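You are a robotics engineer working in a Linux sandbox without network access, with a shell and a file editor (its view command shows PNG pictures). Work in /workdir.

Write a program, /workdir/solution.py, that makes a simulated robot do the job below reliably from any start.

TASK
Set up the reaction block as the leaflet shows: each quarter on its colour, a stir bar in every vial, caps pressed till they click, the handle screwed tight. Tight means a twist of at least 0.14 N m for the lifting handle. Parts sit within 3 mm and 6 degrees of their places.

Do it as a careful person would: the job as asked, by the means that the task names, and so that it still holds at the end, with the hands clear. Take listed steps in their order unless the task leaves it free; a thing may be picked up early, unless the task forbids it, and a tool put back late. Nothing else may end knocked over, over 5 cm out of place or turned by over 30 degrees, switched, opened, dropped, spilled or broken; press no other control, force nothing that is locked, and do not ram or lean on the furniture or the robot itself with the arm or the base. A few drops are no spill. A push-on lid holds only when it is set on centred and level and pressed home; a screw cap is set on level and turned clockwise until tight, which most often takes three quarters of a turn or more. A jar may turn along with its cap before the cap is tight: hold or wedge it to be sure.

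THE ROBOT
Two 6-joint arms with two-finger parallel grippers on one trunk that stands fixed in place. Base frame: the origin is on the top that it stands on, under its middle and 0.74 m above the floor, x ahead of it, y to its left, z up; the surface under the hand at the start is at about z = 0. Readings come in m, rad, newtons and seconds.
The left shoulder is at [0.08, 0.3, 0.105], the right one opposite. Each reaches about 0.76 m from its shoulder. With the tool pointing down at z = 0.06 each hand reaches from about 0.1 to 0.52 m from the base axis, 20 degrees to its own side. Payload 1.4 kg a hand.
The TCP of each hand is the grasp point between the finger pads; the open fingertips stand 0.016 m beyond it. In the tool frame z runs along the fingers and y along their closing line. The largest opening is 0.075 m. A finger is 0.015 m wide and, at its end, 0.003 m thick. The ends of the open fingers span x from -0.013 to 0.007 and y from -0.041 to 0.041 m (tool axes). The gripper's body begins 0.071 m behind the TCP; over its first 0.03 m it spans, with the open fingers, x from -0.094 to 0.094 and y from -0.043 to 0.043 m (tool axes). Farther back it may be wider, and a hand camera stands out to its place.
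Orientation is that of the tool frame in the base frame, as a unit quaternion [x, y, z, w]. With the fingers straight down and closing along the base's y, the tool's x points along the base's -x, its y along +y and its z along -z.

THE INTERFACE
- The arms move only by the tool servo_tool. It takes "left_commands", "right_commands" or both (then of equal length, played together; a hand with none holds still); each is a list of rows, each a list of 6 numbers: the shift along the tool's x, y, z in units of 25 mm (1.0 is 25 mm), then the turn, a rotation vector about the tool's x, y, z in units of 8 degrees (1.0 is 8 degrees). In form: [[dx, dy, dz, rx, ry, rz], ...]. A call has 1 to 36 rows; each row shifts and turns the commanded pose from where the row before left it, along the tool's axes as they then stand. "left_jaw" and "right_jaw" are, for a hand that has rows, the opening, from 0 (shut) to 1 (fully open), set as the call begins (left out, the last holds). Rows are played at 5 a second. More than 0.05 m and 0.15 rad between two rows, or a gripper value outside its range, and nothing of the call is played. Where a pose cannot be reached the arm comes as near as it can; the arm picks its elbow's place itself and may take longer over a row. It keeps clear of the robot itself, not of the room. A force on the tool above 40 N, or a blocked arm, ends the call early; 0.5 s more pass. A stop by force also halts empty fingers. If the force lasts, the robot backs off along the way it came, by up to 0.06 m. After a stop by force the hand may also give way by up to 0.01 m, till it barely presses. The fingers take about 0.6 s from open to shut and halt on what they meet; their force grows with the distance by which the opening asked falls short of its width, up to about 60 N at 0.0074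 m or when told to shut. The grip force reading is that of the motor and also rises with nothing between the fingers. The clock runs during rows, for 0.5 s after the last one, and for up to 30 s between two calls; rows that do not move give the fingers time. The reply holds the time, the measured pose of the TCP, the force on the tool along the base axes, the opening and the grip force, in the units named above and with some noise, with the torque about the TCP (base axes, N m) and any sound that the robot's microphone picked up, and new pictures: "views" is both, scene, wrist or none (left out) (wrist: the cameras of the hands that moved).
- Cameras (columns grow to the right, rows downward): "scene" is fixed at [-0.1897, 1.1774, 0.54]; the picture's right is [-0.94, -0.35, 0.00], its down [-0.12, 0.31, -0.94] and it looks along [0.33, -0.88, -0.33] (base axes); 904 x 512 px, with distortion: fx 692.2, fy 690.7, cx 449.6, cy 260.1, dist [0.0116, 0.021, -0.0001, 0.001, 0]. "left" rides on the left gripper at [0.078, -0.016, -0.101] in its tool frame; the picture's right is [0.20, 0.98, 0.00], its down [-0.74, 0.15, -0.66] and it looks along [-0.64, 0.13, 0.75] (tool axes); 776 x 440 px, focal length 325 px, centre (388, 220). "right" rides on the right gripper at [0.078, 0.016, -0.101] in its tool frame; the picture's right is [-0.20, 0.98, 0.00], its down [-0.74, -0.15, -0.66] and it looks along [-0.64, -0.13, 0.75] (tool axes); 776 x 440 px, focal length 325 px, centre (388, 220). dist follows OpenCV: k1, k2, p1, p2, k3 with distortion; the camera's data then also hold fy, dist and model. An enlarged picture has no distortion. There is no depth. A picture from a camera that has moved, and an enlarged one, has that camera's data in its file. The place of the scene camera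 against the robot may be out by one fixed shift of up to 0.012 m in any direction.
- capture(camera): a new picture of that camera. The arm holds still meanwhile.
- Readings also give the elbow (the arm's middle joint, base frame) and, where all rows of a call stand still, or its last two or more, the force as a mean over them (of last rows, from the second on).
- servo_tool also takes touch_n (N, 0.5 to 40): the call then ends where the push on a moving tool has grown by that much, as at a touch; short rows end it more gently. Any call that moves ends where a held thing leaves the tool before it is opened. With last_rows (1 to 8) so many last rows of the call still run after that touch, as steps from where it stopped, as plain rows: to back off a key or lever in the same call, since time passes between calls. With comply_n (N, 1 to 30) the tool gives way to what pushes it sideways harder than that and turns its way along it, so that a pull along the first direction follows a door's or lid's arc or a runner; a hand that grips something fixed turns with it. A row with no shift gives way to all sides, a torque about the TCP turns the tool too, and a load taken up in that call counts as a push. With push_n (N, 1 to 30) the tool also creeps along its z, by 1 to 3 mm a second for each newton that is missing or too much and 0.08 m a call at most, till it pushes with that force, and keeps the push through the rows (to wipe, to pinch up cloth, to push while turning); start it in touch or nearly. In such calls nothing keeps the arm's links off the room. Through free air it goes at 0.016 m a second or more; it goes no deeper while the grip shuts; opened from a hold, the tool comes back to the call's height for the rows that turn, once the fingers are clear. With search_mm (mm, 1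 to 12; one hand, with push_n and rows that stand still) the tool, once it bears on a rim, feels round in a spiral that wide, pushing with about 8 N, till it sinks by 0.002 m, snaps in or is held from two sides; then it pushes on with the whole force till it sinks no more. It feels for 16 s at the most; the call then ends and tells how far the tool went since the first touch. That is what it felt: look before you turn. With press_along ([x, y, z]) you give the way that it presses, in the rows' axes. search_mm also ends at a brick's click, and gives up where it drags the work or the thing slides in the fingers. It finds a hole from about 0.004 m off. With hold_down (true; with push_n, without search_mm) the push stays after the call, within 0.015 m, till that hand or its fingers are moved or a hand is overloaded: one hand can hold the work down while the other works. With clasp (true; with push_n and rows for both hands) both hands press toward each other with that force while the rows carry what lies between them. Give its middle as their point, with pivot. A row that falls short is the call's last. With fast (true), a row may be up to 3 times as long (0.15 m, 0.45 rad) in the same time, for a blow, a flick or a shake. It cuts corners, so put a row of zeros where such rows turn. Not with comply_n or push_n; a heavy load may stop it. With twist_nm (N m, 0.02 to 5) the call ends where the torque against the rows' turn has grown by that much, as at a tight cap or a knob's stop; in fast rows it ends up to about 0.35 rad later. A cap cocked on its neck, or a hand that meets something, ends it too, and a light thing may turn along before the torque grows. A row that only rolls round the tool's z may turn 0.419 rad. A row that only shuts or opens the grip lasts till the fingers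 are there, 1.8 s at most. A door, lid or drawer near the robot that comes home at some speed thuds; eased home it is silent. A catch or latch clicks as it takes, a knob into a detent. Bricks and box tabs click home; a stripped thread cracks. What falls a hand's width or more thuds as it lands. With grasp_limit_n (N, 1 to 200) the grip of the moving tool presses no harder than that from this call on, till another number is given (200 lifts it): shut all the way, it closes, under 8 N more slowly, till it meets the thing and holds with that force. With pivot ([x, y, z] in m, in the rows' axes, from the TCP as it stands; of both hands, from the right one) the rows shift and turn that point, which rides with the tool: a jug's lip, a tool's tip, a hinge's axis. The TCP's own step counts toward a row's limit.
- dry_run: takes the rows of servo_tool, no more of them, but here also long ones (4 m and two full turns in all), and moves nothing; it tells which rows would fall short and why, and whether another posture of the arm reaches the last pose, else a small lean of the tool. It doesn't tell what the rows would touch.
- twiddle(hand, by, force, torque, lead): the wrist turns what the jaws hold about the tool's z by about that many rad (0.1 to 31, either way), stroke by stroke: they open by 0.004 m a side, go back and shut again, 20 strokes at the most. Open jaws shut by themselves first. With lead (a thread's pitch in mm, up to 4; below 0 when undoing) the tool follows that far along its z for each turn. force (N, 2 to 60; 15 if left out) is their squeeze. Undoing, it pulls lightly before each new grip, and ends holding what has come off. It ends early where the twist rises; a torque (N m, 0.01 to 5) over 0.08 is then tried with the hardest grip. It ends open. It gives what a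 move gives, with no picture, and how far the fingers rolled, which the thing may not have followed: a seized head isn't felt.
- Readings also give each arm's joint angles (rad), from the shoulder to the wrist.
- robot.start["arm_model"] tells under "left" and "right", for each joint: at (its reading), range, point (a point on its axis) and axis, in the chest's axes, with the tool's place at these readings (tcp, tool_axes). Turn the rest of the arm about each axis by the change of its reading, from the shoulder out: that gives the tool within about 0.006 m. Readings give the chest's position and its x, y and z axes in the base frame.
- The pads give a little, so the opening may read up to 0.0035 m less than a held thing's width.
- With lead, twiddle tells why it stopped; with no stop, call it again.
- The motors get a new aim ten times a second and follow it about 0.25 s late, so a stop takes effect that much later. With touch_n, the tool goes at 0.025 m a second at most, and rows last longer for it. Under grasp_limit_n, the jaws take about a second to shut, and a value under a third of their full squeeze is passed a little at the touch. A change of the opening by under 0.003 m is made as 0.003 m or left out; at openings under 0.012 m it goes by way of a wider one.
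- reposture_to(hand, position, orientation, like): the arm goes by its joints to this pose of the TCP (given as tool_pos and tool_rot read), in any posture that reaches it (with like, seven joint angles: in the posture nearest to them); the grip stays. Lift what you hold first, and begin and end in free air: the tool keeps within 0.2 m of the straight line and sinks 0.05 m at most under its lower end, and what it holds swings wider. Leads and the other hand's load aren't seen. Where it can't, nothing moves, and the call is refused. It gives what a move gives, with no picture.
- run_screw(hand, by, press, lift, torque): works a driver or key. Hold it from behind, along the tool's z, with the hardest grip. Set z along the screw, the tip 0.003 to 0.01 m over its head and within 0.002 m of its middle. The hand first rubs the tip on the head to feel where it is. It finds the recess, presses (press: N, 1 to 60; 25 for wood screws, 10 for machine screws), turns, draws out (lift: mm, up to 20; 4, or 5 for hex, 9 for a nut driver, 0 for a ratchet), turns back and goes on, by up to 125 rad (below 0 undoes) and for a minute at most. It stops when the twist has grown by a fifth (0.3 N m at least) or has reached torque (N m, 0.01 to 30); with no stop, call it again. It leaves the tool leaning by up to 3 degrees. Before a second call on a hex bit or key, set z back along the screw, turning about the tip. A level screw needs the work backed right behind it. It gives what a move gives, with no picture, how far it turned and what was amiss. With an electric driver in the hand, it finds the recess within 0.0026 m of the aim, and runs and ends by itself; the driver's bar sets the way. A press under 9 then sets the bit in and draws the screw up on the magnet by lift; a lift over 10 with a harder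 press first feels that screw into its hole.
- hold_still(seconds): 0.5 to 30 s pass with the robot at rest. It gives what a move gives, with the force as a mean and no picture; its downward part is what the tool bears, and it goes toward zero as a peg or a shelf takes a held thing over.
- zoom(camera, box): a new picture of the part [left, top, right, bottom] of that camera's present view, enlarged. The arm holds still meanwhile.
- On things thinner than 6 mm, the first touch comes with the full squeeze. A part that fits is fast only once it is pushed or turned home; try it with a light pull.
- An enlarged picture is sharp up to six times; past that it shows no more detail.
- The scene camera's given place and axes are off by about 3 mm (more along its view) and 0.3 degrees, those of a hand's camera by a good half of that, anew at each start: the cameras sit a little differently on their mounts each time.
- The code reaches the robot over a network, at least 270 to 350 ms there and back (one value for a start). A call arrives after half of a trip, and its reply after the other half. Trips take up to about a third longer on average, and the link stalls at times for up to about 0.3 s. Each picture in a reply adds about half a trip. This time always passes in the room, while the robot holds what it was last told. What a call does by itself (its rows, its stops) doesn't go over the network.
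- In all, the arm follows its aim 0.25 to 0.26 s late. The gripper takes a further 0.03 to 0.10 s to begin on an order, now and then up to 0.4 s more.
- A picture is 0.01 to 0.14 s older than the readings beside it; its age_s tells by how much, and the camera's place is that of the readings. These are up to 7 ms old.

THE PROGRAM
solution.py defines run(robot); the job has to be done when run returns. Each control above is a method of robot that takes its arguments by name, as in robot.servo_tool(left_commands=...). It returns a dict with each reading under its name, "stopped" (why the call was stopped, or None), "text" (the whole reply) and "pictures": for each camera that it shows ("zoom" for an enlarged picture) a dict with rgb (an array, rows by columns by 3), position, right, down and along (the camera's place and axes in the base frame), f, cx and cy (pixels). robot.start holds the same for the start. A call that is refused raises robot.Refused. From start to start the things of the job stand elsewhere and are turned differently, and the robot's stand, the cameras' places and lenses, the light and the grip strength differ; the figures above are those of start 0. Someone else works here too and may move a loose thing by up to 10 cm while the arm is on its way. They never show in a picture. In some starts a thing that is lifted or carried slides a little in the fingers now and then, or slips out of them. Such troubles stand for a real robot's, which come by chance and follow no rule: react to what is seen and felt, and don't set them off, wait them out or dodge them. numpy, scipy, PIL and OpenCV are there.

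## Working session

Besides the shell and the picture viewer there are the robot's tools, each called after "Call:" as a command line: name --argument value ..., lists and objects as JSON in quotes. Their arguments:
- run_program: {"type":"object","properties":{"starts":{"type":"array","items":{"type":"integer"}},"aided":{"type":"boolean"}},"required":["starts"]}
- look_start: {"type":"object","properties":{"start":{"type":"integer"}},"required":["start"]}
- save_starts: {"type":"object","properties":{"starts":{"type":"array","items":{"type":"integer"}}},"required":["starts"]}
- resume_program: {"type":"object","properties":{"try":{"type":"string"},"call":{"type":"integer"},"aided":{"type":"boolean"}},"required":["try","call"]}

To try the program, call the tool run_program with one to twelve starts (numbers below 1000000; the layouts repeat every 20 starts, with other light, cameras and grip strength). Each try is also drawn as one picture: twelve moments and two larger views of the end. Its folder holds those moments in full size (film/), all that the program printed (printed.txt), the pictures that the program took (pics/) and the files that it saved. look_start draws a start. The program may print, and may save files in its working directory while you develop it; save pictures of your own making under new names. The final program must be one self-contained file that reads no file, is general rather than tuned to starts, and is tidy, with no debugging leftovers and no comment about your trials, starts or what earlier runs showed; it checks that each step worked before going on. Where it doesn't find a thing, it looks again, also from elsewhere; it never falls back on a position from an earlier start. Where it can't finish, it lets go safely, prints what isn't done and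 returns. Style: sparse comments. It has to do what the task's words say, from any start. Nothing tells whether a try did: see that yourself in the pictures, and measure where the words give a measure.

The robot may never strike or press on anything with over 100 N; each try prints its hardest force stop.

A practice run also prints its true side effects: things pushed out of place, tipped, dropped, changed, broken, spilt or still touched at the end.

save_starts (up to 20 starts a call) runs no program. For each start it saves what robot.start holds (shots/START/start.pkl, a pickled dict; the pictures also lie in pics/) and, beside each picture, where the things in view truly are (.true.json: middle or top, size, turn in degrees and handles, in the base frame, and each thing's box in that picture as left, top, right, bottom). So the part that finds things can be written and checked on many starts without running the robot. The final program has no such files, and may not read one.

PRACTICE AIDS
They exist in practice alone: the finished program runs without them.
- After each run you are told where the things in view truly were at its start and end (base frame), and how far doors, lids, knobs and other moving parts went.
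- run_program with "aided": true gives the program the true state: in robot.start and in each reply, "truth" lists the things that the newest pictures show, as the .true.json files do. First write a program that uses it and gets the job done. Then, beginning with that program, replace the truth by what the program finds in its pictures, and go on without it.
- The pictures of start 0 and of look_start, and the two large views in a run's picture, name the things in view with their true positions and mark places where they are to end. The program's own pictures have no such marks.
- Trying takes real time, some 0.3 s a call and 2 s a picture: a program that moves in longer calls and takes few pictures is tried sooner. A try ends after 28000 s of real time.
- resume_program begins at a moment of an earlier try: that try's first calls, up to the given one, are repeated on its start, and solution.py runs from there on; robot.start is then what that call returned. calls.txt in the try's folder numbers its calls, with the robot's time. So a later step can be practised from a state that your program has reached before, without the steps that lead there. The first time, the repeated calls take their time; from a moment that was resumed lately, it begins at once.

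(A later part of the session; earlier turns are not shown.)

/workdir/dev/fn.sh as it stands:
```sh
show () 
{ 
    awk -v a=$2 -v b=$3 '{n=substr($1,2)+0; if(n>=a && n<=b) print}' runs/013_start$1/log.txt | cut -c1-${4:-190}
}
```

```bash
cd /workdir && for s in 5 9; do grep -A30 Traceback runs/013_start$s/log.txt | tail -7 | cut -c1-160; done; for s in 4 5 7 9; do grep -B6 "grip failed" runs/013_start$s/log.txt | grep -E "PLAN|at grasp|gap|inspect" | sed 's/np.float64//; s/\(\.[0-9][0-9]\)[0-9]*/\1/g' | cut -c1-150; done
```

```text
  File "solution.py", line 1315, in park
    self.move(arm, path)
    ~~~~~~~~~^^^^^^^^^^^
  File "solution.py", line 1306, in move
    raise Trouble("the arm fell short")
<run_path>.Trouble: the arm fell short

  File "solution.py", line 1315, in park
    self.move(arm, path)
    ~~~~~~~~~^^^^^^^^^^^
  File "solution.py", line 1306, in move
    raise Trouble("the arm fell short")
<run_path>.Trouble: the arm fell short

[396 856 cpu51] PLAN Vial label 1.15 left [114.26  -28.09  27.36] tilt 22.5  [376.19  51.84  76.74]
[399 868 cpu52] inspect Vial ((0.76), 115) [ 0.23 -7.63  4.33 -0.14  8.90  0.00] TR [ 2.2  0.7 -0.7] tilt 0/0
[401 871 cpu52] inspect Vial ((0.73), 115) [-0.90  1.16  2.44  5.59  7.02 -0.00] TR [ 2.9 -0.3 -3.1] tilt 0/1
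[406 879 cpu52] at grasp [-3.19 -4.32 -0.95 ] [-3.19 -4.32 -0.95 ] [ 1.5   0.3   1.3   0.02  0.04 -0.06]
[408 882 cpu54] PLAN Vial label 1.89 left [114.07 -34.73  34.13] tilt 45.0  [376.19  51.84  76.74]
[410 888 cpu55] inspect Vial ((0.61), 116) [  0.55  -1.81    0.15 -15.88   -4.40   0.02] TR [ 2.5  1.1 -3.3] tilt 0/1
[412 892 cpu55] inspect Vial ((0.52), 98) [-0.69  0.52  0.36  6.98  5.57 -0.02] TR [ 3.   0.7 -3.7] tilt 0/1
[415 898 cpu55] at grasp [-6.06 -0.14 -0.98] [-6.06 -0.14 -0.98] [ 0.7   1.2   1.7   0.05 -0.02 -0.04]
[493 1024 cpu52] PLAN Vial label 0.87 right [ 401.77 -423.06   28.15] tilt 30.0  [383.51  54.29  74.40]
[495 1036 cpu52] inspect Vial ((0.70), 121) [ 1.22 -2.25 -0.11 -8.36  -0.23 -0.04] TR [-17.   -6.9   3. ] tilt 0/2
[497 1039 cpu52] inspect Vial ((0.71), 127) [-0.28  0.23 -0.43  0.86  2.20 -0.04] TR [-16.8  -7.1   3.4] tilt 0/2
[503 1047 cpu52] at grasp [ 3.27 -0.49  0.13] [ 3.92 -0.74 -0.58] [ 2.2  -2.5   0.4   0.06  0.09 -0.02]
[839 1547 cpu108] PLAN Vial label 0.84 right [388.70 -86.24 139.65] tilt 22.5  [334.23 -87.47  74.92 ]
[841 1556 cpu109] inspect Vial ((0.42), 120) [-1.28 -1.90 -9.96 -4.81  26.36  0.01] TR [-11.2  -6.  -21.7] tilt 0/1
[846 1563 cpu109] at grasp [ 2.59 -2.54  7.81] [ 2.59 -2.54  7.81] [-1.7  -3.5   3.9   0.14  0.09  0.03]
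[915 1706 cpu137] PLAN Vial label 4.76 right [ 549.94 -224.16    9.32] tilt 135.0 relay [168.    17.15  13.7 ]
[918 1729 cpu137] inspect Vial ((0.65), 115) [ 3.59 -0.24 -4.45 -2.58 15.32 -0.83] TR [-12.5 -11.6   8.6] tilt 90/91
[920 1731 cpu137] inspect Vial ((0.62), 114) [ 0.78  0.37  0.32  1.50 -2.89 -0.67] TR [-13.3 -11.9   8.2] tilt 90/91
[925 1739 cpu137] at grasp [3.20 0.04 4.38] [3.20 0.04 4.38] [-5.5  -1.3   0.   -0.01  0.07  0.02]
[927 1741 cpu149] PLAN Vial label 5.59 right [ 554.32 -224.08    4.81] tilt 112.5 relay [168.    17.15  13.7 ]
[929 1756 cpu149] inspect Vial ((0.71), 116) [ -1.32  -1.50  -0.37   3.47 -18.06   0.54] TR [-12.  -10.4   8. ] tilt 90/90
[934 1763 cpu149] at grasp [3.37 0.28 5.61] [3.37 0.28 5.61] [-6.   -1.   -0.3   0.03  0.05  0.05]
[936 1766 cpu160] PLAN Vial label 6.56 right [ 553.00 -225.57    5.00] tilt 135.0 relay [168.    17.15  13.7 ]
[938 1780 cpu160] inspect Vial ((0.64), 114) [ 2.47  1.48 -0.16 -1.28 15.17  4.97] TR [-14.4 -12.1   8.6] tilt 90/91
[943 1787 cpu160] at grasp [3.58 1.79 4.81] [3.58 1.79 4.81] [-4.4  -0.4  -0.5   0.    0.07  0.  ]
[945 1790 cpu171] PLAN Vial label 7.41 right [ 555.44 -223.94    4.37 ] tilt 112.5 relay [168.    17.15  13.7 ]
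[947 1804 cpu172] inspect Vial ((0.73), 115) [ -2.28  -0.85   0.61   2.28 -12.95  -3.62] TR [-12.2 -11.1   7.6] tilt 90/90
[951 1810 cpu172] at grasp [3.65 1.73 5.75] [3.65 1.73 5.75] [-5.7  -0.6  -0.8  -0.01  0.05  0.05]
[953 1812 cpu183] PLAN Vial label 8.36 right [ 553.18 -224.90    5.39] tilt 135.0 relay [168.    17.15  13.7 ]
[955 1827 cpu183] inspect Vial ((0.65), 114) [ 1.94  0.99 -0.94 -1.13 13.85  2.96] TR [-14.1 -12.2   9. ] tilt 90/91
[960 1834 cpu183] at grasp [ 4.33 -0.03  5.11] [ 4.33 -0.03  5.11] [-7.3  -1.1   0.   -0.02  0.05  0.  ]
[1029 1964 cpu204] PLAN Bar label 1.47 right [ 289.45 -177.46   18.45] tilt 22.5  [386.06 -32.06 145.12 ]
[1031 1968 cpu204] inspect Bar ((0.67), 31) [-1.56 -2.33  1.25 21.75  1.48  30.14] TR [-0.9 -3.2 -9.7] tilt 0/2
[1033 1970 cpu204] inspect Bar ((0.74), 32) [ 0.43  1.13 -1.24 41.06  4.26  41.75] TR [-1.3 -4.3 -8.5] tilt 0/4
[1039 1978 cpu204] at grasp [ 1.56 -0.14  1.34] [ 1.03 -0.07   0.66] [ 2.6   0.6   3.   -0.09  0.07 -0.07]
[1040 1981 cpu204] gap 0.0 0.01
[1042 1984 cpu205] PLAN Bar label 2.38 right [ 288.32 -178.66   18.46] tilt 22.5  [386.06 -32.06 145.12 ]
[1044 1985 cpu205] inspect Bar ((0.75), 32) [ 0.61 -3.97 -0.72  16.12  1.55 12.29] TR [-2.9 -5.4 -7.7] tilt 0/5
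[1049 1993 cpu205] at grasp [0.06  0.56 1.77] [ 0.44 -0.08  1.94] [-3.1   0.4   3.6  -0.02 -0.05 -0.06]
[1050 1995 cpu205] gap 0.0 0.01
[1052 1998 cpu205] PLAN Bar label 2.62 right [ 288.93 -182.63   17.74] tilt 45.0  [386.06 -32.06 145.12 ]
[1054 2001 cpu205] inspect Bar ((0.74), 33) [ -2.83  -4.46  -2.81  -2.56   0.41 -63.97] TR [ 0.9 -5.9 -4.9] tilt 0/5
[1060 2010 cpu206] at grasp [4.32 0.42  0.46] [ 3.40  0.41 -0.27] [ 2.7   1.    0.6  -0.03 -0.06  0.  ]
[1061 2012 cpu206] gap 0.0 0.01
[1066 2022 cpu208] PLAN Bar label 3.90 right [ 292.99 -186.53    15.16] tilt 45.0  [331.80 -34.66  145.12 ]
[1068 2026 cpu208] inspect Bar ((0.73), 33) [ 10.95   1.45  -5.85  -6.35  -0.88 -18.20] TR [-11.9  -6.9   0.7] tilt 0/4
[1070 2029 cpu208] inspect Bar ((0.66), 30) [ -0.38   0.32   0.78  -9.3    -0.67 -88.41 ] TR [-11.6  -7.3  -0.1] tilt 0/3
[1075 2037 cpu208] at grasp [6.41 0.89 2.42] [6.41 0.89 2.42] [-3.7   0.6   6.7  -0.08 -0.07 -0.08]
[1079 2043 cpu209] inspect Bar ((0.68), 29) [ 10.6     1.78  10.19   27.46   2.21 134.80] TR [ -2.  -10.8  -5.3] tilt 0/1
[1081 2046 cpu209] inspect Bar ((0.74), 31) [ 9.86 -3.92 -4.46 45.89  8.57 81.87 ] TR [-11.8  -6.9  -0.8] tilt 0/2
[1081 2046 cpu210] PLAN Bar label 4.02 right [ 320.85  -248.11   10.80] tilt 0.0 relay [ 332.  -316.     9.5]
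[1083 2049 cpu210] inspect Bar ((0.84), 32) [  2.05   -0.19  -2.82 -13.24  -2.88   5.97] TR [-13.9  -6.7   2. ] tilt 0/1
[1088 2056 cpu210] at grasp [1.61 0.40 6.71] [1.61 0.40 6.71] [ 0.    1.    9.   -0.14  0.03 -0.01]
[1092 2062 cpu211] inspect Bar ((0.71), 28) [12.11  1.13  7.30 -7.58 -0.94 39.50] TR [-13.2  -8.9  -4. ] tilt 0/3
[1094 2064 cpu211] inspect Bar ((0.77), 32) [ 3.26 -2.86 -7.27  4.22 -1.72 95.61] TR [-16.5  -6.    3.2] tilt 0/4
[1094 2064 cpu212] PLAN Bar label 4.07 right [ 318.48 -389.98    6.76] tilt 0.0 relay [ 332.  -316.     9.5]
[1096 2067 cpu212] inspect Bar ((0.78), 32) [  0.37   0.38  -0.31 -14.72  -3.15  50.13] TR [-16.9  -6.4   3.6] tilt 0/3
[1101 2074 cpu212] at grasp [2.05 0.59 7.70] [2.05 0.59 7.70] [ 1.4  -0.9   7.5  -0.04  0.01 -0.02]
[1105 2080 cpu213] inspect Bar ((0.71), 29) [ 11.37  -0.13  17.96 -13.16   0.58 -74.05 ] TR [ -0.9  -1.1 -18.1] tilt 0/3
[1107 2082 cpu213] inspect Bar ((0.71), 36) [  7.94   5.34 -15.09  -9.98   0.45  -4.73] TR [-8.9 -6.5 -3. ] tilt 0/2
[1107 2082 cpu214] PLAN Bar label 2.89 right [ 322.89 -179.54   12.96] tilt 15.0  [331.80 -34.66  145.12 ]
[1109 2085 cpu214] inspect Bar ((0.75), 33) [   2.21   -0.02   -5.23   -4.56    0.51 -119.11] TR [-11.1  -6.4   2.3] tilt 0/2
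[1114 2093 cpu214] at grasp [ 4.97 -0.85  9.65] [ 4.97 -0.85  9.65] [ 6.7  -0.3  10.4  -0.16 -0.13  0.03]
[1116 2096 cpu215] PLAN Bar label 5.52 right [ 322.9   -248.30    7.97] tilt 0.0 relay [ 332.  -316.     9.5]
[1118 2098 cpu215] inspect Bar ((0.71), 28) [  -1.46    1.45    4.52   -4.18   -0.44 -149.55] TR [-12.4  -8.1  -2.5] tilt 0/1
[1120 2101 cpu215] inspect Bar ((0.77), 32) [  0.62  -1.50  -2.88 -21.89  -0.48 -12.01 ] TR [-13.1  -6.6   0.4] tilt 0/0
[1125 2108 cpu215] at grasp [ 2.75  -0.00  4.61] [ 2.75  -0.00  4.61] [-1.2   1.7   5.8  -0.04 -0.11  0.03]
[1127 2110 cpu216] PLAN Bar label 5.64 right [ 318.86 -389.6      6.44] tilt 0.0 relay [ 332.  -316.     9.5]
[1129 2113 cpu216] inspect Bar ((0.78), 28) [  -2.11    0.82     5.75   16.73    1.50 -139.95] TR [-14.8  -7.2  -2.2] tilt 0/4
[1131 2116 cpu216] inspect Bar ((0.77), 32) [ 2.28  -1.20 -6.13 12.01 -1.31 51.38] TR [-17.   -6.    3.9] tilt 0/4
[1135 2122 cpu216] at grasp [4.83 0.36 8.73] [4.83 0.36 8.73] [ 2.7  -1.2   8.3  -0.06  0.01  0.03]
[1137 2125 cpu217] PLAN Bar label 5.93 right [ 325.10 -179.57    7.73] tilt 0.0 relay [ 332.  -316.     9.5]
[1139 2128 cpu217] inspect Bar ((0.82), 31) [ 1.05  1.24 -1.24 -1.11 -0.36 83.45] TR [-12.2  -7.7   3.5] tilt 0/2
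[1141 2130 cpu217] inspect Bar ((0.82), 32) [ -0.29  -0.41   1.15 -14.65   0.53  24.17] TR [-11.9  -7.3   2.4] tilt 0/1
[1145 2136 cpu217] at grasp [1.76 0.17 7.05 ] [1.76 0.17 7.05 ] [ 0.7  -0.9   6.1  -0.1  -0.07  0.03]
[1147 2139 cpu218] PLAN Bar label 6.86 right [ 322.05 -248.35    9.61] tilt 7.5 relay [ 332.  -316.     9.5]
[1149 2141 cpu218] inspect Bar ((0.72), 28) [-1.43  2.11  2.82 -4.4   -0.07  2.68] TR [-11.6  -8.8  -2.4] tilt 0/1
[1151 2143 cpu218] inspect Bar ((0.74), 32) [  1.03  -1.86   -3.24 -19.37   0.04  -8.17] TR [-12.7  -6.9   0.8] tilt 0/2
[1156 2150 cpu219] at grasp [3.57 0.93 4.50] [3.57 0.93 4.50] [ 1.4   1.3   5.9  -0.09 -0.07 -0.03]
[1158 2153 cpu219] PLAN Bar label 7.14 right [ 319.03  -389.98    6.06] tilt 0.0 relay [ 332.  -316.     9.5]
[1160 2156 cpu219] inspect Bar ((0.84), 28) [ -0.71   -0.21   0.73  33.72    3.13 -39.34] TR [-16.3  -5.8   3.2] tilt 0/6
[1162 2158 cpu220] inspect Bar ((0.82), 32) [-0.31  0.36  0.27 14.95  0.44 15.89] TR [-16.   -6.2   2.9] tilt 0/7
[1167 2165 cpu220] at grasp [ 4.90 -0.13   8.08] [ 4.90 -0.13   8.08] [ 0.   -1.1   7.9  -0.02 -0.03  0.09]
[1169 2168 cpu220] PLAN Bar label 8.25 right [ 325.87  -178.74    7.64] tilt 7.5 relay [ 332.  -316.     9.5]
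[1171 2171 cpu221] inspect Bar ((0.81), 30) [ -0.14    1.72  -4.33 -39.99  -0.04  -15.73] TR [-11.7  -9.    6.7] tilt 0/2
[1173 2174 cpu221] inspect Bar ((0.81), 34) [ -0.68  -1.52   3.54  -33.84    1.13  -4.14 ] TR [-11.   -7.5   3.1] tilt 0/3
[1177 2179 cpu221] at grasp [3.12 1.04 6.74] [3.12 1.04 6.74] [ 2.7   1.    5.2  -0.05  0.04  0.03]
[1179 2182 cpu222] PLAN Bar label 8.47 right [ 321.66 -248.1      9.19] tilt 0.0 relay [ 332.  -316.     9.5]
[1181 2184 cpu222] inspect Bar ((0.72), 28) [ 0.44 -1.24 -1.74 10.07 -0.22 12.57] TR [-13.1  -5.7   2.5] tilt 0/1
[1183 2187 cpu222] inspect Bar ((0.82), 32) [ 0.11  0.16 -0.28  8.62  0.08 12.18 ] TR [-13.2  -5.8   2.8] tilt 0/1
[1188 2194 cpu222] at grasp [3.21 1.77 6.79] [3.21 1.77 6.79] [ 2.4  -0.5   6.6  -0.03  0.01  0.01]
[1190 2197 cpu223] PLAN Bar label 9.41 right [ 322.22 -249.18    7.17 ] tilt 7.5 relay [ 332.  -316.     9.5]
[1192 2199 cpu223] inspect Bar ((0.63), 33) [ 0.93  1.04 -1.17  1.65  0.02 -7.52] TR [-14.2  -6.9   4. ] tilt 0/1
[1197 2206 cpu223] at grasp [-0.97  0.18  8.31 ] [-0.97  0.18  8.31 ] [-0.4  -0.3  10.9  -0.02  0.02 -0.11]
[1199 2209 cpu224] PLAN Bar label 10.88 right [ 323.16 -248.13    5.99] tilt 7.5 relay [ 332.  -316.     9.5]
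[1201 2212 cpu224] inspect Bar ((0.78), 32) [ -1.75  -0.35   0.93 -10.06  -0.09  -9.76] TR [-12.4  -6.5   3.1] tilt 0/1
[1206 2219 cpu224] at grasp [4.44 1.37  7.15] [4.44 1.37  7.15] [2.6 0.2 6.3 0.  0.  0. ]
[408 884 cpu67] PLAN Bar label 1.20 left [276.89 -41.86  16.45] tilt 30.0  [320.60 138.69 145.15]
[410 892 cpu68] inspect Bar ((0.67), 34) [  2.04   -1.89   -1.33 -10.87   0.43  24.86] TR [-3.9  9.8  2.9] tilt 0/1
[412 894 cpu68] inspect Bar ((0.87), 32) [ 0.25  0.07 -0.02  1.95 -0.18 -1.00] TR [-4.2  9.7  2.9] tilt 0/1
[418 902 cpu68] at grasp [-1.23  0.62 -3.22] [-1.04  0.95 -4.55 ] [ 1.   -4.8  -0.1   0.03  0.    0.03]
[630 1270 cpu101] PLAN Cap orange 1.42 right [ 266.04 -322.12    0.75] tilt 30.0  [312.19  86.74 128.91 ]
[632 1276 cpu101] inspect Cap ((0.92), 48) [ -2.07  -1.09    3.53 -15.50   5.61   0.09] TR [9.  9.1 1.7] tilt 0/1
[634 1278 cpu101] inspect Cap ((0.93), 42) [-0.11  0.61 -0.05  0.33  1.20 -0.00] TR [9.1 8.5 1.8] tilt 0/1
[637 1284 cpu101] at grasp [ 1.55 -0.88   3.90] [ 1.62 -0.60  3.92] [-1.9  -1.6   6.7   0.21  0.11  0.1 ]
[112 231 cpu24] PLAN Quarter green 1.29 left [247.57 252.29  20.44] tilt 15.0  [329.78 139.73  69.22]
[114 235 cpu25] inspect Quarter ((0.64), 92) [ 2.62  -1.15  1.03  2.41 -9.04 19.84] TR [-12.1   4.7   1.5] tilt 0/1
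[119 242 cpu25] at grasp [ 0.00 -1.39 28.70] [ 0.00 -1.39 28.70] [ 0.6   1.5   1.3  -0.02  0.05 -0.04]
[305 658 cpu43] PLAN Vial label 2.71 left [484.79 -55.42  33.84] tilt 37.5  [381.81 138.23  73.69]
[307 671 cpu43] inspect Vial ((0.73), 112) [  1.74  -0.22  -4.50  -9.18 -20.04  -0.02] TR [-1.9  9.4  7.6] tilt 0/1
[309 674 cpu43] inspect Vial ((0.74), 114) [-0.04 -0.86 -0.21 -2.19 -2.66 -0.00] TR [-1.8 10.2  7.9] tilt 0/1
[314 681 cpu43] at grasp [-3.23   3.06 -6.67] [-3.23   3.06 -6.67] [-2.    1.9  -0.1   0.05  0.01 -0.01]
[498 1018 cpu98] PLAN Bar label 1.23 left [286.58 -40.63  17.32] tilt 30.0  [330.7   139.69 144.41]
[500 1025 cpu99] inspect Bar ((0.62), 34) [  1.92  -0.96  -2.77  -23.9    -1.91 124.51] TR [-3.5  6.6  3.4] tilt 0/1
[502 1028 cpu99] inspect Bar ((0.61), 32) [ 1.05  0.77 -1.09 -3.25  0.07  3.98] TR [-4.6  5.8  4.5] tilt 0/1
[507 1035 cpu99] at grasp [-2.52  1.72 -4.19] [-2.52  1.72 -4.19] [-1.   -1.    3.2   0.07 -0.02  0.1 ]
[589 1174 cpu110] PLAN Cap orange 2.65 left [337.50  -4.95   7.97 ] tilt 15.0  [383.45 138.41 127.57]
[592 1188 cpu110] inspect Cap ((0.93), 41) [ -0.73   0.04  -2.27 -64.10   0.47   -0.63] TR [-3.8  5.5  6.3] tilt 0/3
[594 1191 cpu110] inspect Cap ((0.88), 38) [  -1.21   -2.48    0.25 -151.78   37.02   -1.05 ] TR [-2.8  7.1  6.2] tilt 0/12
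[599 1199 cpu110] at grasp [-4.02  2.34   3.14] [-4.02  2.34   3.14] [-0.9  -2.7   3.7   0.33 -0.14  0.07]
[601 1202 cpu112] PLAN Cap orange 4.35 left [335.77  -6.10   5.82] tilt 37.5  [383.45 138.41 127.57]
[603 1206 cpu112] inspect Cap ((0.93), 40) [  -0.92    3.52    0.01  145.66 -104.39   -5.91] TR [-2.2  6.4  6.1] tilt 0/4
[608 1214 cpu113] at grasp [-5.07  0.38  1.85] [-5.07  0.38  1.85] [-1.2  -4.7   6.2  -0.73  0.57 -0.25]
[620 1239 cpu115] gap 0.03 0.03
[628 1254 cpu116] PLAN Cap orange 2.44 left [102.41  106.84   7.61 ] tilt 15.0  [383.45 138.41 127.57]
[631 1265 cpu116] inspect Cap ((0.93), 46) [-0.94  -2.49 -1.74 -5.30 19.36  0.37] TR [-5.6  2.6  0.1] tilt 0/1
[633 1268 cpu117] inspect Cap ((0.93), 46) [-0.03   0.87  0.01  3.08  1.11  0.00] TR [-5.6  1.8  0.1] tilt 0/1
[638 1275 cpu117] at grasp [-1.46  5.21  0.35] [-1.46  5.21  0.35] [ 0.6  -1.3   5.3  -0.09 -0.05  0.02]
[640 1278 cpu117] PLAN Cap orange 2.92 left [101.56 105.22   5.87] tilt 22.5  [383.45 138.41 127.57]
[642 1282 cpu117] inspect Cap ((0.93), 41) [  0.13   1.04  -0.41   -6.49 -46.43    0.91 ] TR [-5.4  0.7  0.5] tilt 0/2
[647 1289 cpu117] at grasp [-4.10  4.25   0.63] [-4.10  4.25   0.63] [ 2.    1.    4.   -0.02 -0.07  0.  ]
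[808 1543 cpu146] PLAN Probe orange 0.94 left [364.11 245.02  52.11 ] tilt 30.0  [363.29  62.04  73.99]
[810 1546 cpu146] inspect Probe ((0.79), 78) [  0.43   0.52   1.30  12.67 -18.67   0.00] TR [-10.6   7.1   2.6] tilt 3/3
[812 1549 cpu147] inspect Probe ((0.75), 61) [ 0.29  0.06  0.52  -0.43 -1.47  0.01] TR [-10.8   7.    2.1] tilt 3/3
[817 1556 cpu147] at grasp [-4.17  1.68 -1.42] [-2.33   2.68 -1.93] [-2.4  -0.3  -1.3   0.02  0.02  0.01]
```

```bash
cd /workdir && . dev/fn.sh; show 9 405 456 150 | sed 's/np.float64//; s/\(\.[0-9][0-9]\)[0-9]*/\1/g' | grep -v align; show 3 491 543 150 | sed 's/np.float64//; s/\(\.[0-9][0-9]\)[0-9]*/\1/g'| grep -v align
```

```text
[405 840 cpu62] sink 0.0 [ 0.09 -0.26  1.54] [ 4.8   2.1   0.4  -0.01  0.02  0.03]
[409 844 cpu62] verify [-0.44 -0.14   0.23] [  0.30 -19.75] 0.74 107 ([0.37, 0.09, 0.10], 0)
[409 844 cpu62] floor points 95 12.55
[409 844 cpu62] floor 0.04
[409 844 cpu73] PLAN Vial label 5.37 right [ 198.58 -260.73   13.22] tilt 105.0 relay [189.81  26.18  13.7  ]
[411 860 cpu73] inspect Vial ((0.54), 122) [-1.48  0.09  2.18 -0.05  -5.76 -0.79] TR [ 4.9  2.6 -2.2] tilt 90/91
[413 862 cpu74] inspect Vial ((0.55), 123) [-0.18  0.08  0.30 -0.28  6.51 -4.30] TR [ 5.1  2.4 -2.7] tilt 90/90
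[416 867 cpu74] at grasp [0.40 0.82 0.06] [0.40 0.82 0.06] [-0.2  -0.9   1.3  -0.01  0.04  0.02]
[417 869 cpu74] gap 0.02 0.02
[420 876 cpu75] SLID? [0.53 0.40 0.40 0.36 0.25 0.37 0.16 0.13 0.09  0.05]
[422 880 cpu75] put down 0.00 [-0.11  2.16  4.56] [ 0.4  -1.3   5.4  -0.16 -0.03 -0.04]
[425 884 cpu76] PLAN Vial label 1.34 left [167.92  50.24   15.64] tilt 45.0  [327.62  87.54  74.31]
[428 895 cpu76] inspect Vial ((0.81), 101) [ -0.85  -3.84   0.36 -15.00 -19.39   6.26] TR [-4.9  4.7 -2.3] tilt 90/91
[430 898 cpu76] inspect Vial ((0.70), 116) [-0.13 -0.35 -0.59  5.54  6.04 -2.09] TR [-4.8  5.  -1.9] tilt 90/91
[434 905 cpu76] at grasp [-0.99  0.58 -0.12] [-0.99  0.58 -0.12] [-2.7   0.4   2.6   0.02 -0.02  0.08]
[435 906 cpu76] gap 0.02 0.02
[438 914 cpu77] held 0.79 70 [-1.66 -0.18  0.68  1.88  14.87  1.91] TR [-1.5 -1.3 -2.8] tilt 9/9
[442 920 cpu78] held 0.82 69 [ 0.04 -0.06 -0.12  0.73 -0.48  0.63] TR [-1.2 -1.6 -3.4] tilt 1/1
[442 920 cpu78] line up 0 [-0.44   0.60 -1.37] [-0.35 -0.32  0.21]
[443 920 cpu78] held 0.79 70 [-0.02 -0.00  0.02 -0.00 -0.33 -0.04] TR [-1.  -1.7 -3.2] tilt 1/1
[443 920 cpu78] line up 1 [-0.62  0.69  0.42] [-0.31 -0.31  0.43]
[447 926 cpu78] sink 0.02 [ 0.33 -0.78 19.86] [-0.4  -0.5   2.2  -0.03  0.02  0.01]
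[448 928 cpu78] sink 0.0 [1.32 1.13 5.89] [-2.6  -2.5   6.9   0.08  0.27 -0.02]
[449 930 cpu78] sink 0.0 [-1.01  1.22  5.49] [ 0.7   3.2   0.4   0.08 -0.14 -0.06]
[454 937 cpu79] verify [-0.74 -1.32  3.89] [  6.52 -20.67 ] 0.85 103 ([0.32, 0.09, 0.11], 7)
[454 937 cpu79] floor points 58 14.11
[454 937 cpu79] floor 0.0
[456 940 cpu79] verify [-1.22 -1.64  3.59] [  7.14 -21.32 ] 0.84 102 ([0.32, 0.09, 0.11], 7)
[456 940 cpu79] floor points 34 15.26
[456 940 cpu79] floor 0.0
[456 940 cpu79] TROUBLE a part did not come to rest in its seat
[456 940 cpu90] PLAN Vial label inf left [328.55  84.66 108.52] tilt 45.0  [328.59  86.42  74.30]
[456 940 cpu90] GIVEUP vials a part is out of reach
[456 940 cpu91] PLAN Bar label 1.56 left [ 285.17 -109.85   16.88 ] tilt 37.5  [383.24 138.41 143.88 ]
[491 1014 cpu81] verify [ 0.06 -0.53  0.26] [ 0.84 29.85] 0.90 44 ([0.31, 0.09, 0.13], 0)
[491 1014 cpu82] PLAN Cap orange 2.71 right [ 213.86 -338.89     9.79] tilt 22.5  [262.53  96.67 132.88]
[494 1023 cpu82] inspect Cap ((0.83), 41) [  -1.18   -0.55    6.01 -115.51  -13.79   -2.18] TR [103.4 431.8 121.2] tilt 
[496 1025 cpu82] inspect Cap ((0.74), 41) [  0.94   0.40  -1.13 -15.12 -12.14  -0.13] TR [102.5 431.3 122.4] tilt 0/12
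[502 1033 cpu82] at grasp [ 1.58   0.41  -0.76] [ 0.87  0.03 -0.88] [ 2.8   0.9   2.2   0.01  0.03 -0.01]
[503 1035 cpu82] gap 0.03 0.03
[507 1048 cpu84] held 0.54 30 [ -3.57   1.00   3.24  -1.64 -13.49  -0.51] TR [110.6 -12.9 -47.3] tilt 0/7
[512 1054 cpu85] held 0.66 33 [ 0.49  0.11 -0.46 -0.05 -0.02 -0.31] TR [ 48.9  -6.3 -16.8] tilt 0/2
[512 1054 cpu85] line up 0 [3.03 4.45 2.92] [-1.50  0.89   0.27]
[516 1058 cpu85] held 0.6 32 [-0.05 -0.06 -0.01 -0.31  3.25 -0.09] TR [ 50.9  -4.4 -13.4] tilt 0/0
[516 1058 cpu85] line up 1 [1.01 2.42 1.52] [-0.42  0.37   0.43]
[520 1064 cpu85] sink 0 [1.14  3.09 6.87] [ 0.1   4.5   4.6  -0.01  0.08  0.03]
[521 1066 cpu85] sink 0 [-1.69  4.16  7.49] [ 1.1   4.4   4.7  -0.04  0.    0.03]
[523 1071 cpu85] TROUBLE a part did not go in 0.00
[528 1075 cpu86] held 0.60 33 [-0.11 -0.04  0.23  0.72 -6.16  0.35] TR [ 51.4  -0.8 -13.5] tilt 0/1
[528 1075 cpu86] line up 0 [ 0.42 -0.16 -0.35] [-0.43 -0.20  0.41]
[529 1075 cpu86] held 0.62 33 [-0.00 -0.01  -0.02 -0.89  0.46 -0.32] TR [ 51.6  -1.  -13.3] tilt 0/1
[529 1075 cpu86] line up 1 [0.27 0.03 1.43 ] [-0.48  -0.08  1.05]
[532 1080 cpu86] sink 0 [0.26 0.81  0.71] [ 0.9   3.7   2.9  -0.02  0.08  0.02]
[533 1082 cpu86] press 4 [-3.06  1.27 -2.89] [0.00 0.88 0.36] [-0.3  -5.6  -0.4   0.1  -0.03  0.  ] 0.03
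[534 1084 cpu86] press 7 [-3.91  2.62 -4.66] [0.45 0.92 0.28] [-0.4   4.1   8.5   0.01  0.11  0.04] 0.03
[535 1085 cpu86] press 10 [-3.34  2.67  -4.90] [0.60 0.80 0.23] [-0.8   2.   11.8   0.02  0.19  0.06] 0.03
[536 1086 cpu86] press 13 [-2.12  1.45 -5.71] [0.35 0.09 0.11] [-0.5   5.2  15.4   0.05  0.21  0.  ] 0.03
[540 1092 cpu87] verify [ 2.63 -0.76  3.74] [ 2.05 50.25] 0.82 42 ([0.31, 0.09, 0.13], 0)
[543 1102 cpu87] verify [ 3.22 -0.66   4.78] [ 3.78 50.64] 0.80 42 ([0.31, 0.09, 0.13], 0)
[543 1102 cpu87] TROUBLE a part did not come to rest in its seat
[543 1102 cpu89] PLAN Cap orange inf left [ 268.75 -272.51   10.29] tilt 37.5  [262.59  95.63 132.88]
[543 1102 cpu89] GIVEUP caps a part is out of reach
[543 1102 cpu90] PLAN Cap orange 2.02 left [260.65  98.03 143.66] tilt 15.0  [315.65  45.02 132.63]
```

```bash
cd /workdir; ls; wc -l src/*.py dev/*.py; cat build.sh
```

```text
__pycache__
build.sh
dev
devlib.py
ed.py
layouts.txt
mont.py
old
pics
rec.py
runs
shots
solution.py
src
start0
view
   138 src/a_kin.py
   276 src/b_shapes.py
    77 src/c_view.py
   180 src/d_fit.py
    54 src/dbg.py
   206 src/e_arm.py
   136 src/f_room.py
   249 src/g_find.py
   157 src/h_cell.py
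   216 src/i_plan.py
   472 src/j_job.py
    21 dev/cal1.py
    23 dev/cal2.py
     9 dev/calls.py
    16 dev/carry.py
    19 dev/cmd1.py
    13 dev/cmd2.py
    35 dev/common.py
    18 dev/cover.py
    13 dev/crops.py
    29 dev/data.py
    17 dev/dims.py
    83 dev/dims2.py
    16 dev/dims3.py
    22 dev/find1.py
    15 dev/find2.py
    12 dev/green.py
    62 dev/holder_dims.py
    25 dev/i1.py
    19 dev/joints.py
    31 dev/joints2.py
    20 dev/joints3.py
    22 dev/joints4.py
     9 dev/kind.py
    18 dev/lead.py
    14 dev/lead2.py
    10 dev/level.py
    10 dev/mosaic.py
    11 dev/near.py
    25 dev/plan1.py
     7 dev/plan2.py
    20 dev/rv.py
    21 dev/short1.py
    13 dev/show1.py
    11 dev/slides.py
    10 dev/sounds.py
     9 dev/state.py
    19 dev/steep.py
    14 dev/v2.py
    16 dev/v3.py
     7 dev/v4.py
    27 dev/v5.py
    16 dev/v6.py
    15 dev/vial1.py
    23 dev/x_run.py
    29 dev/x_settle.py
     7 dev/x_survey.py
  3062 total
#!/bin/bash
# build.sh EXTRA... : concatenates src/[a-z]_*.py and the extras into solution.py
cd /workdir; cat src/[a-z]_*.py "$@" > solution.py; python3 -m py_compile solution.py && wc -l solution.py
```

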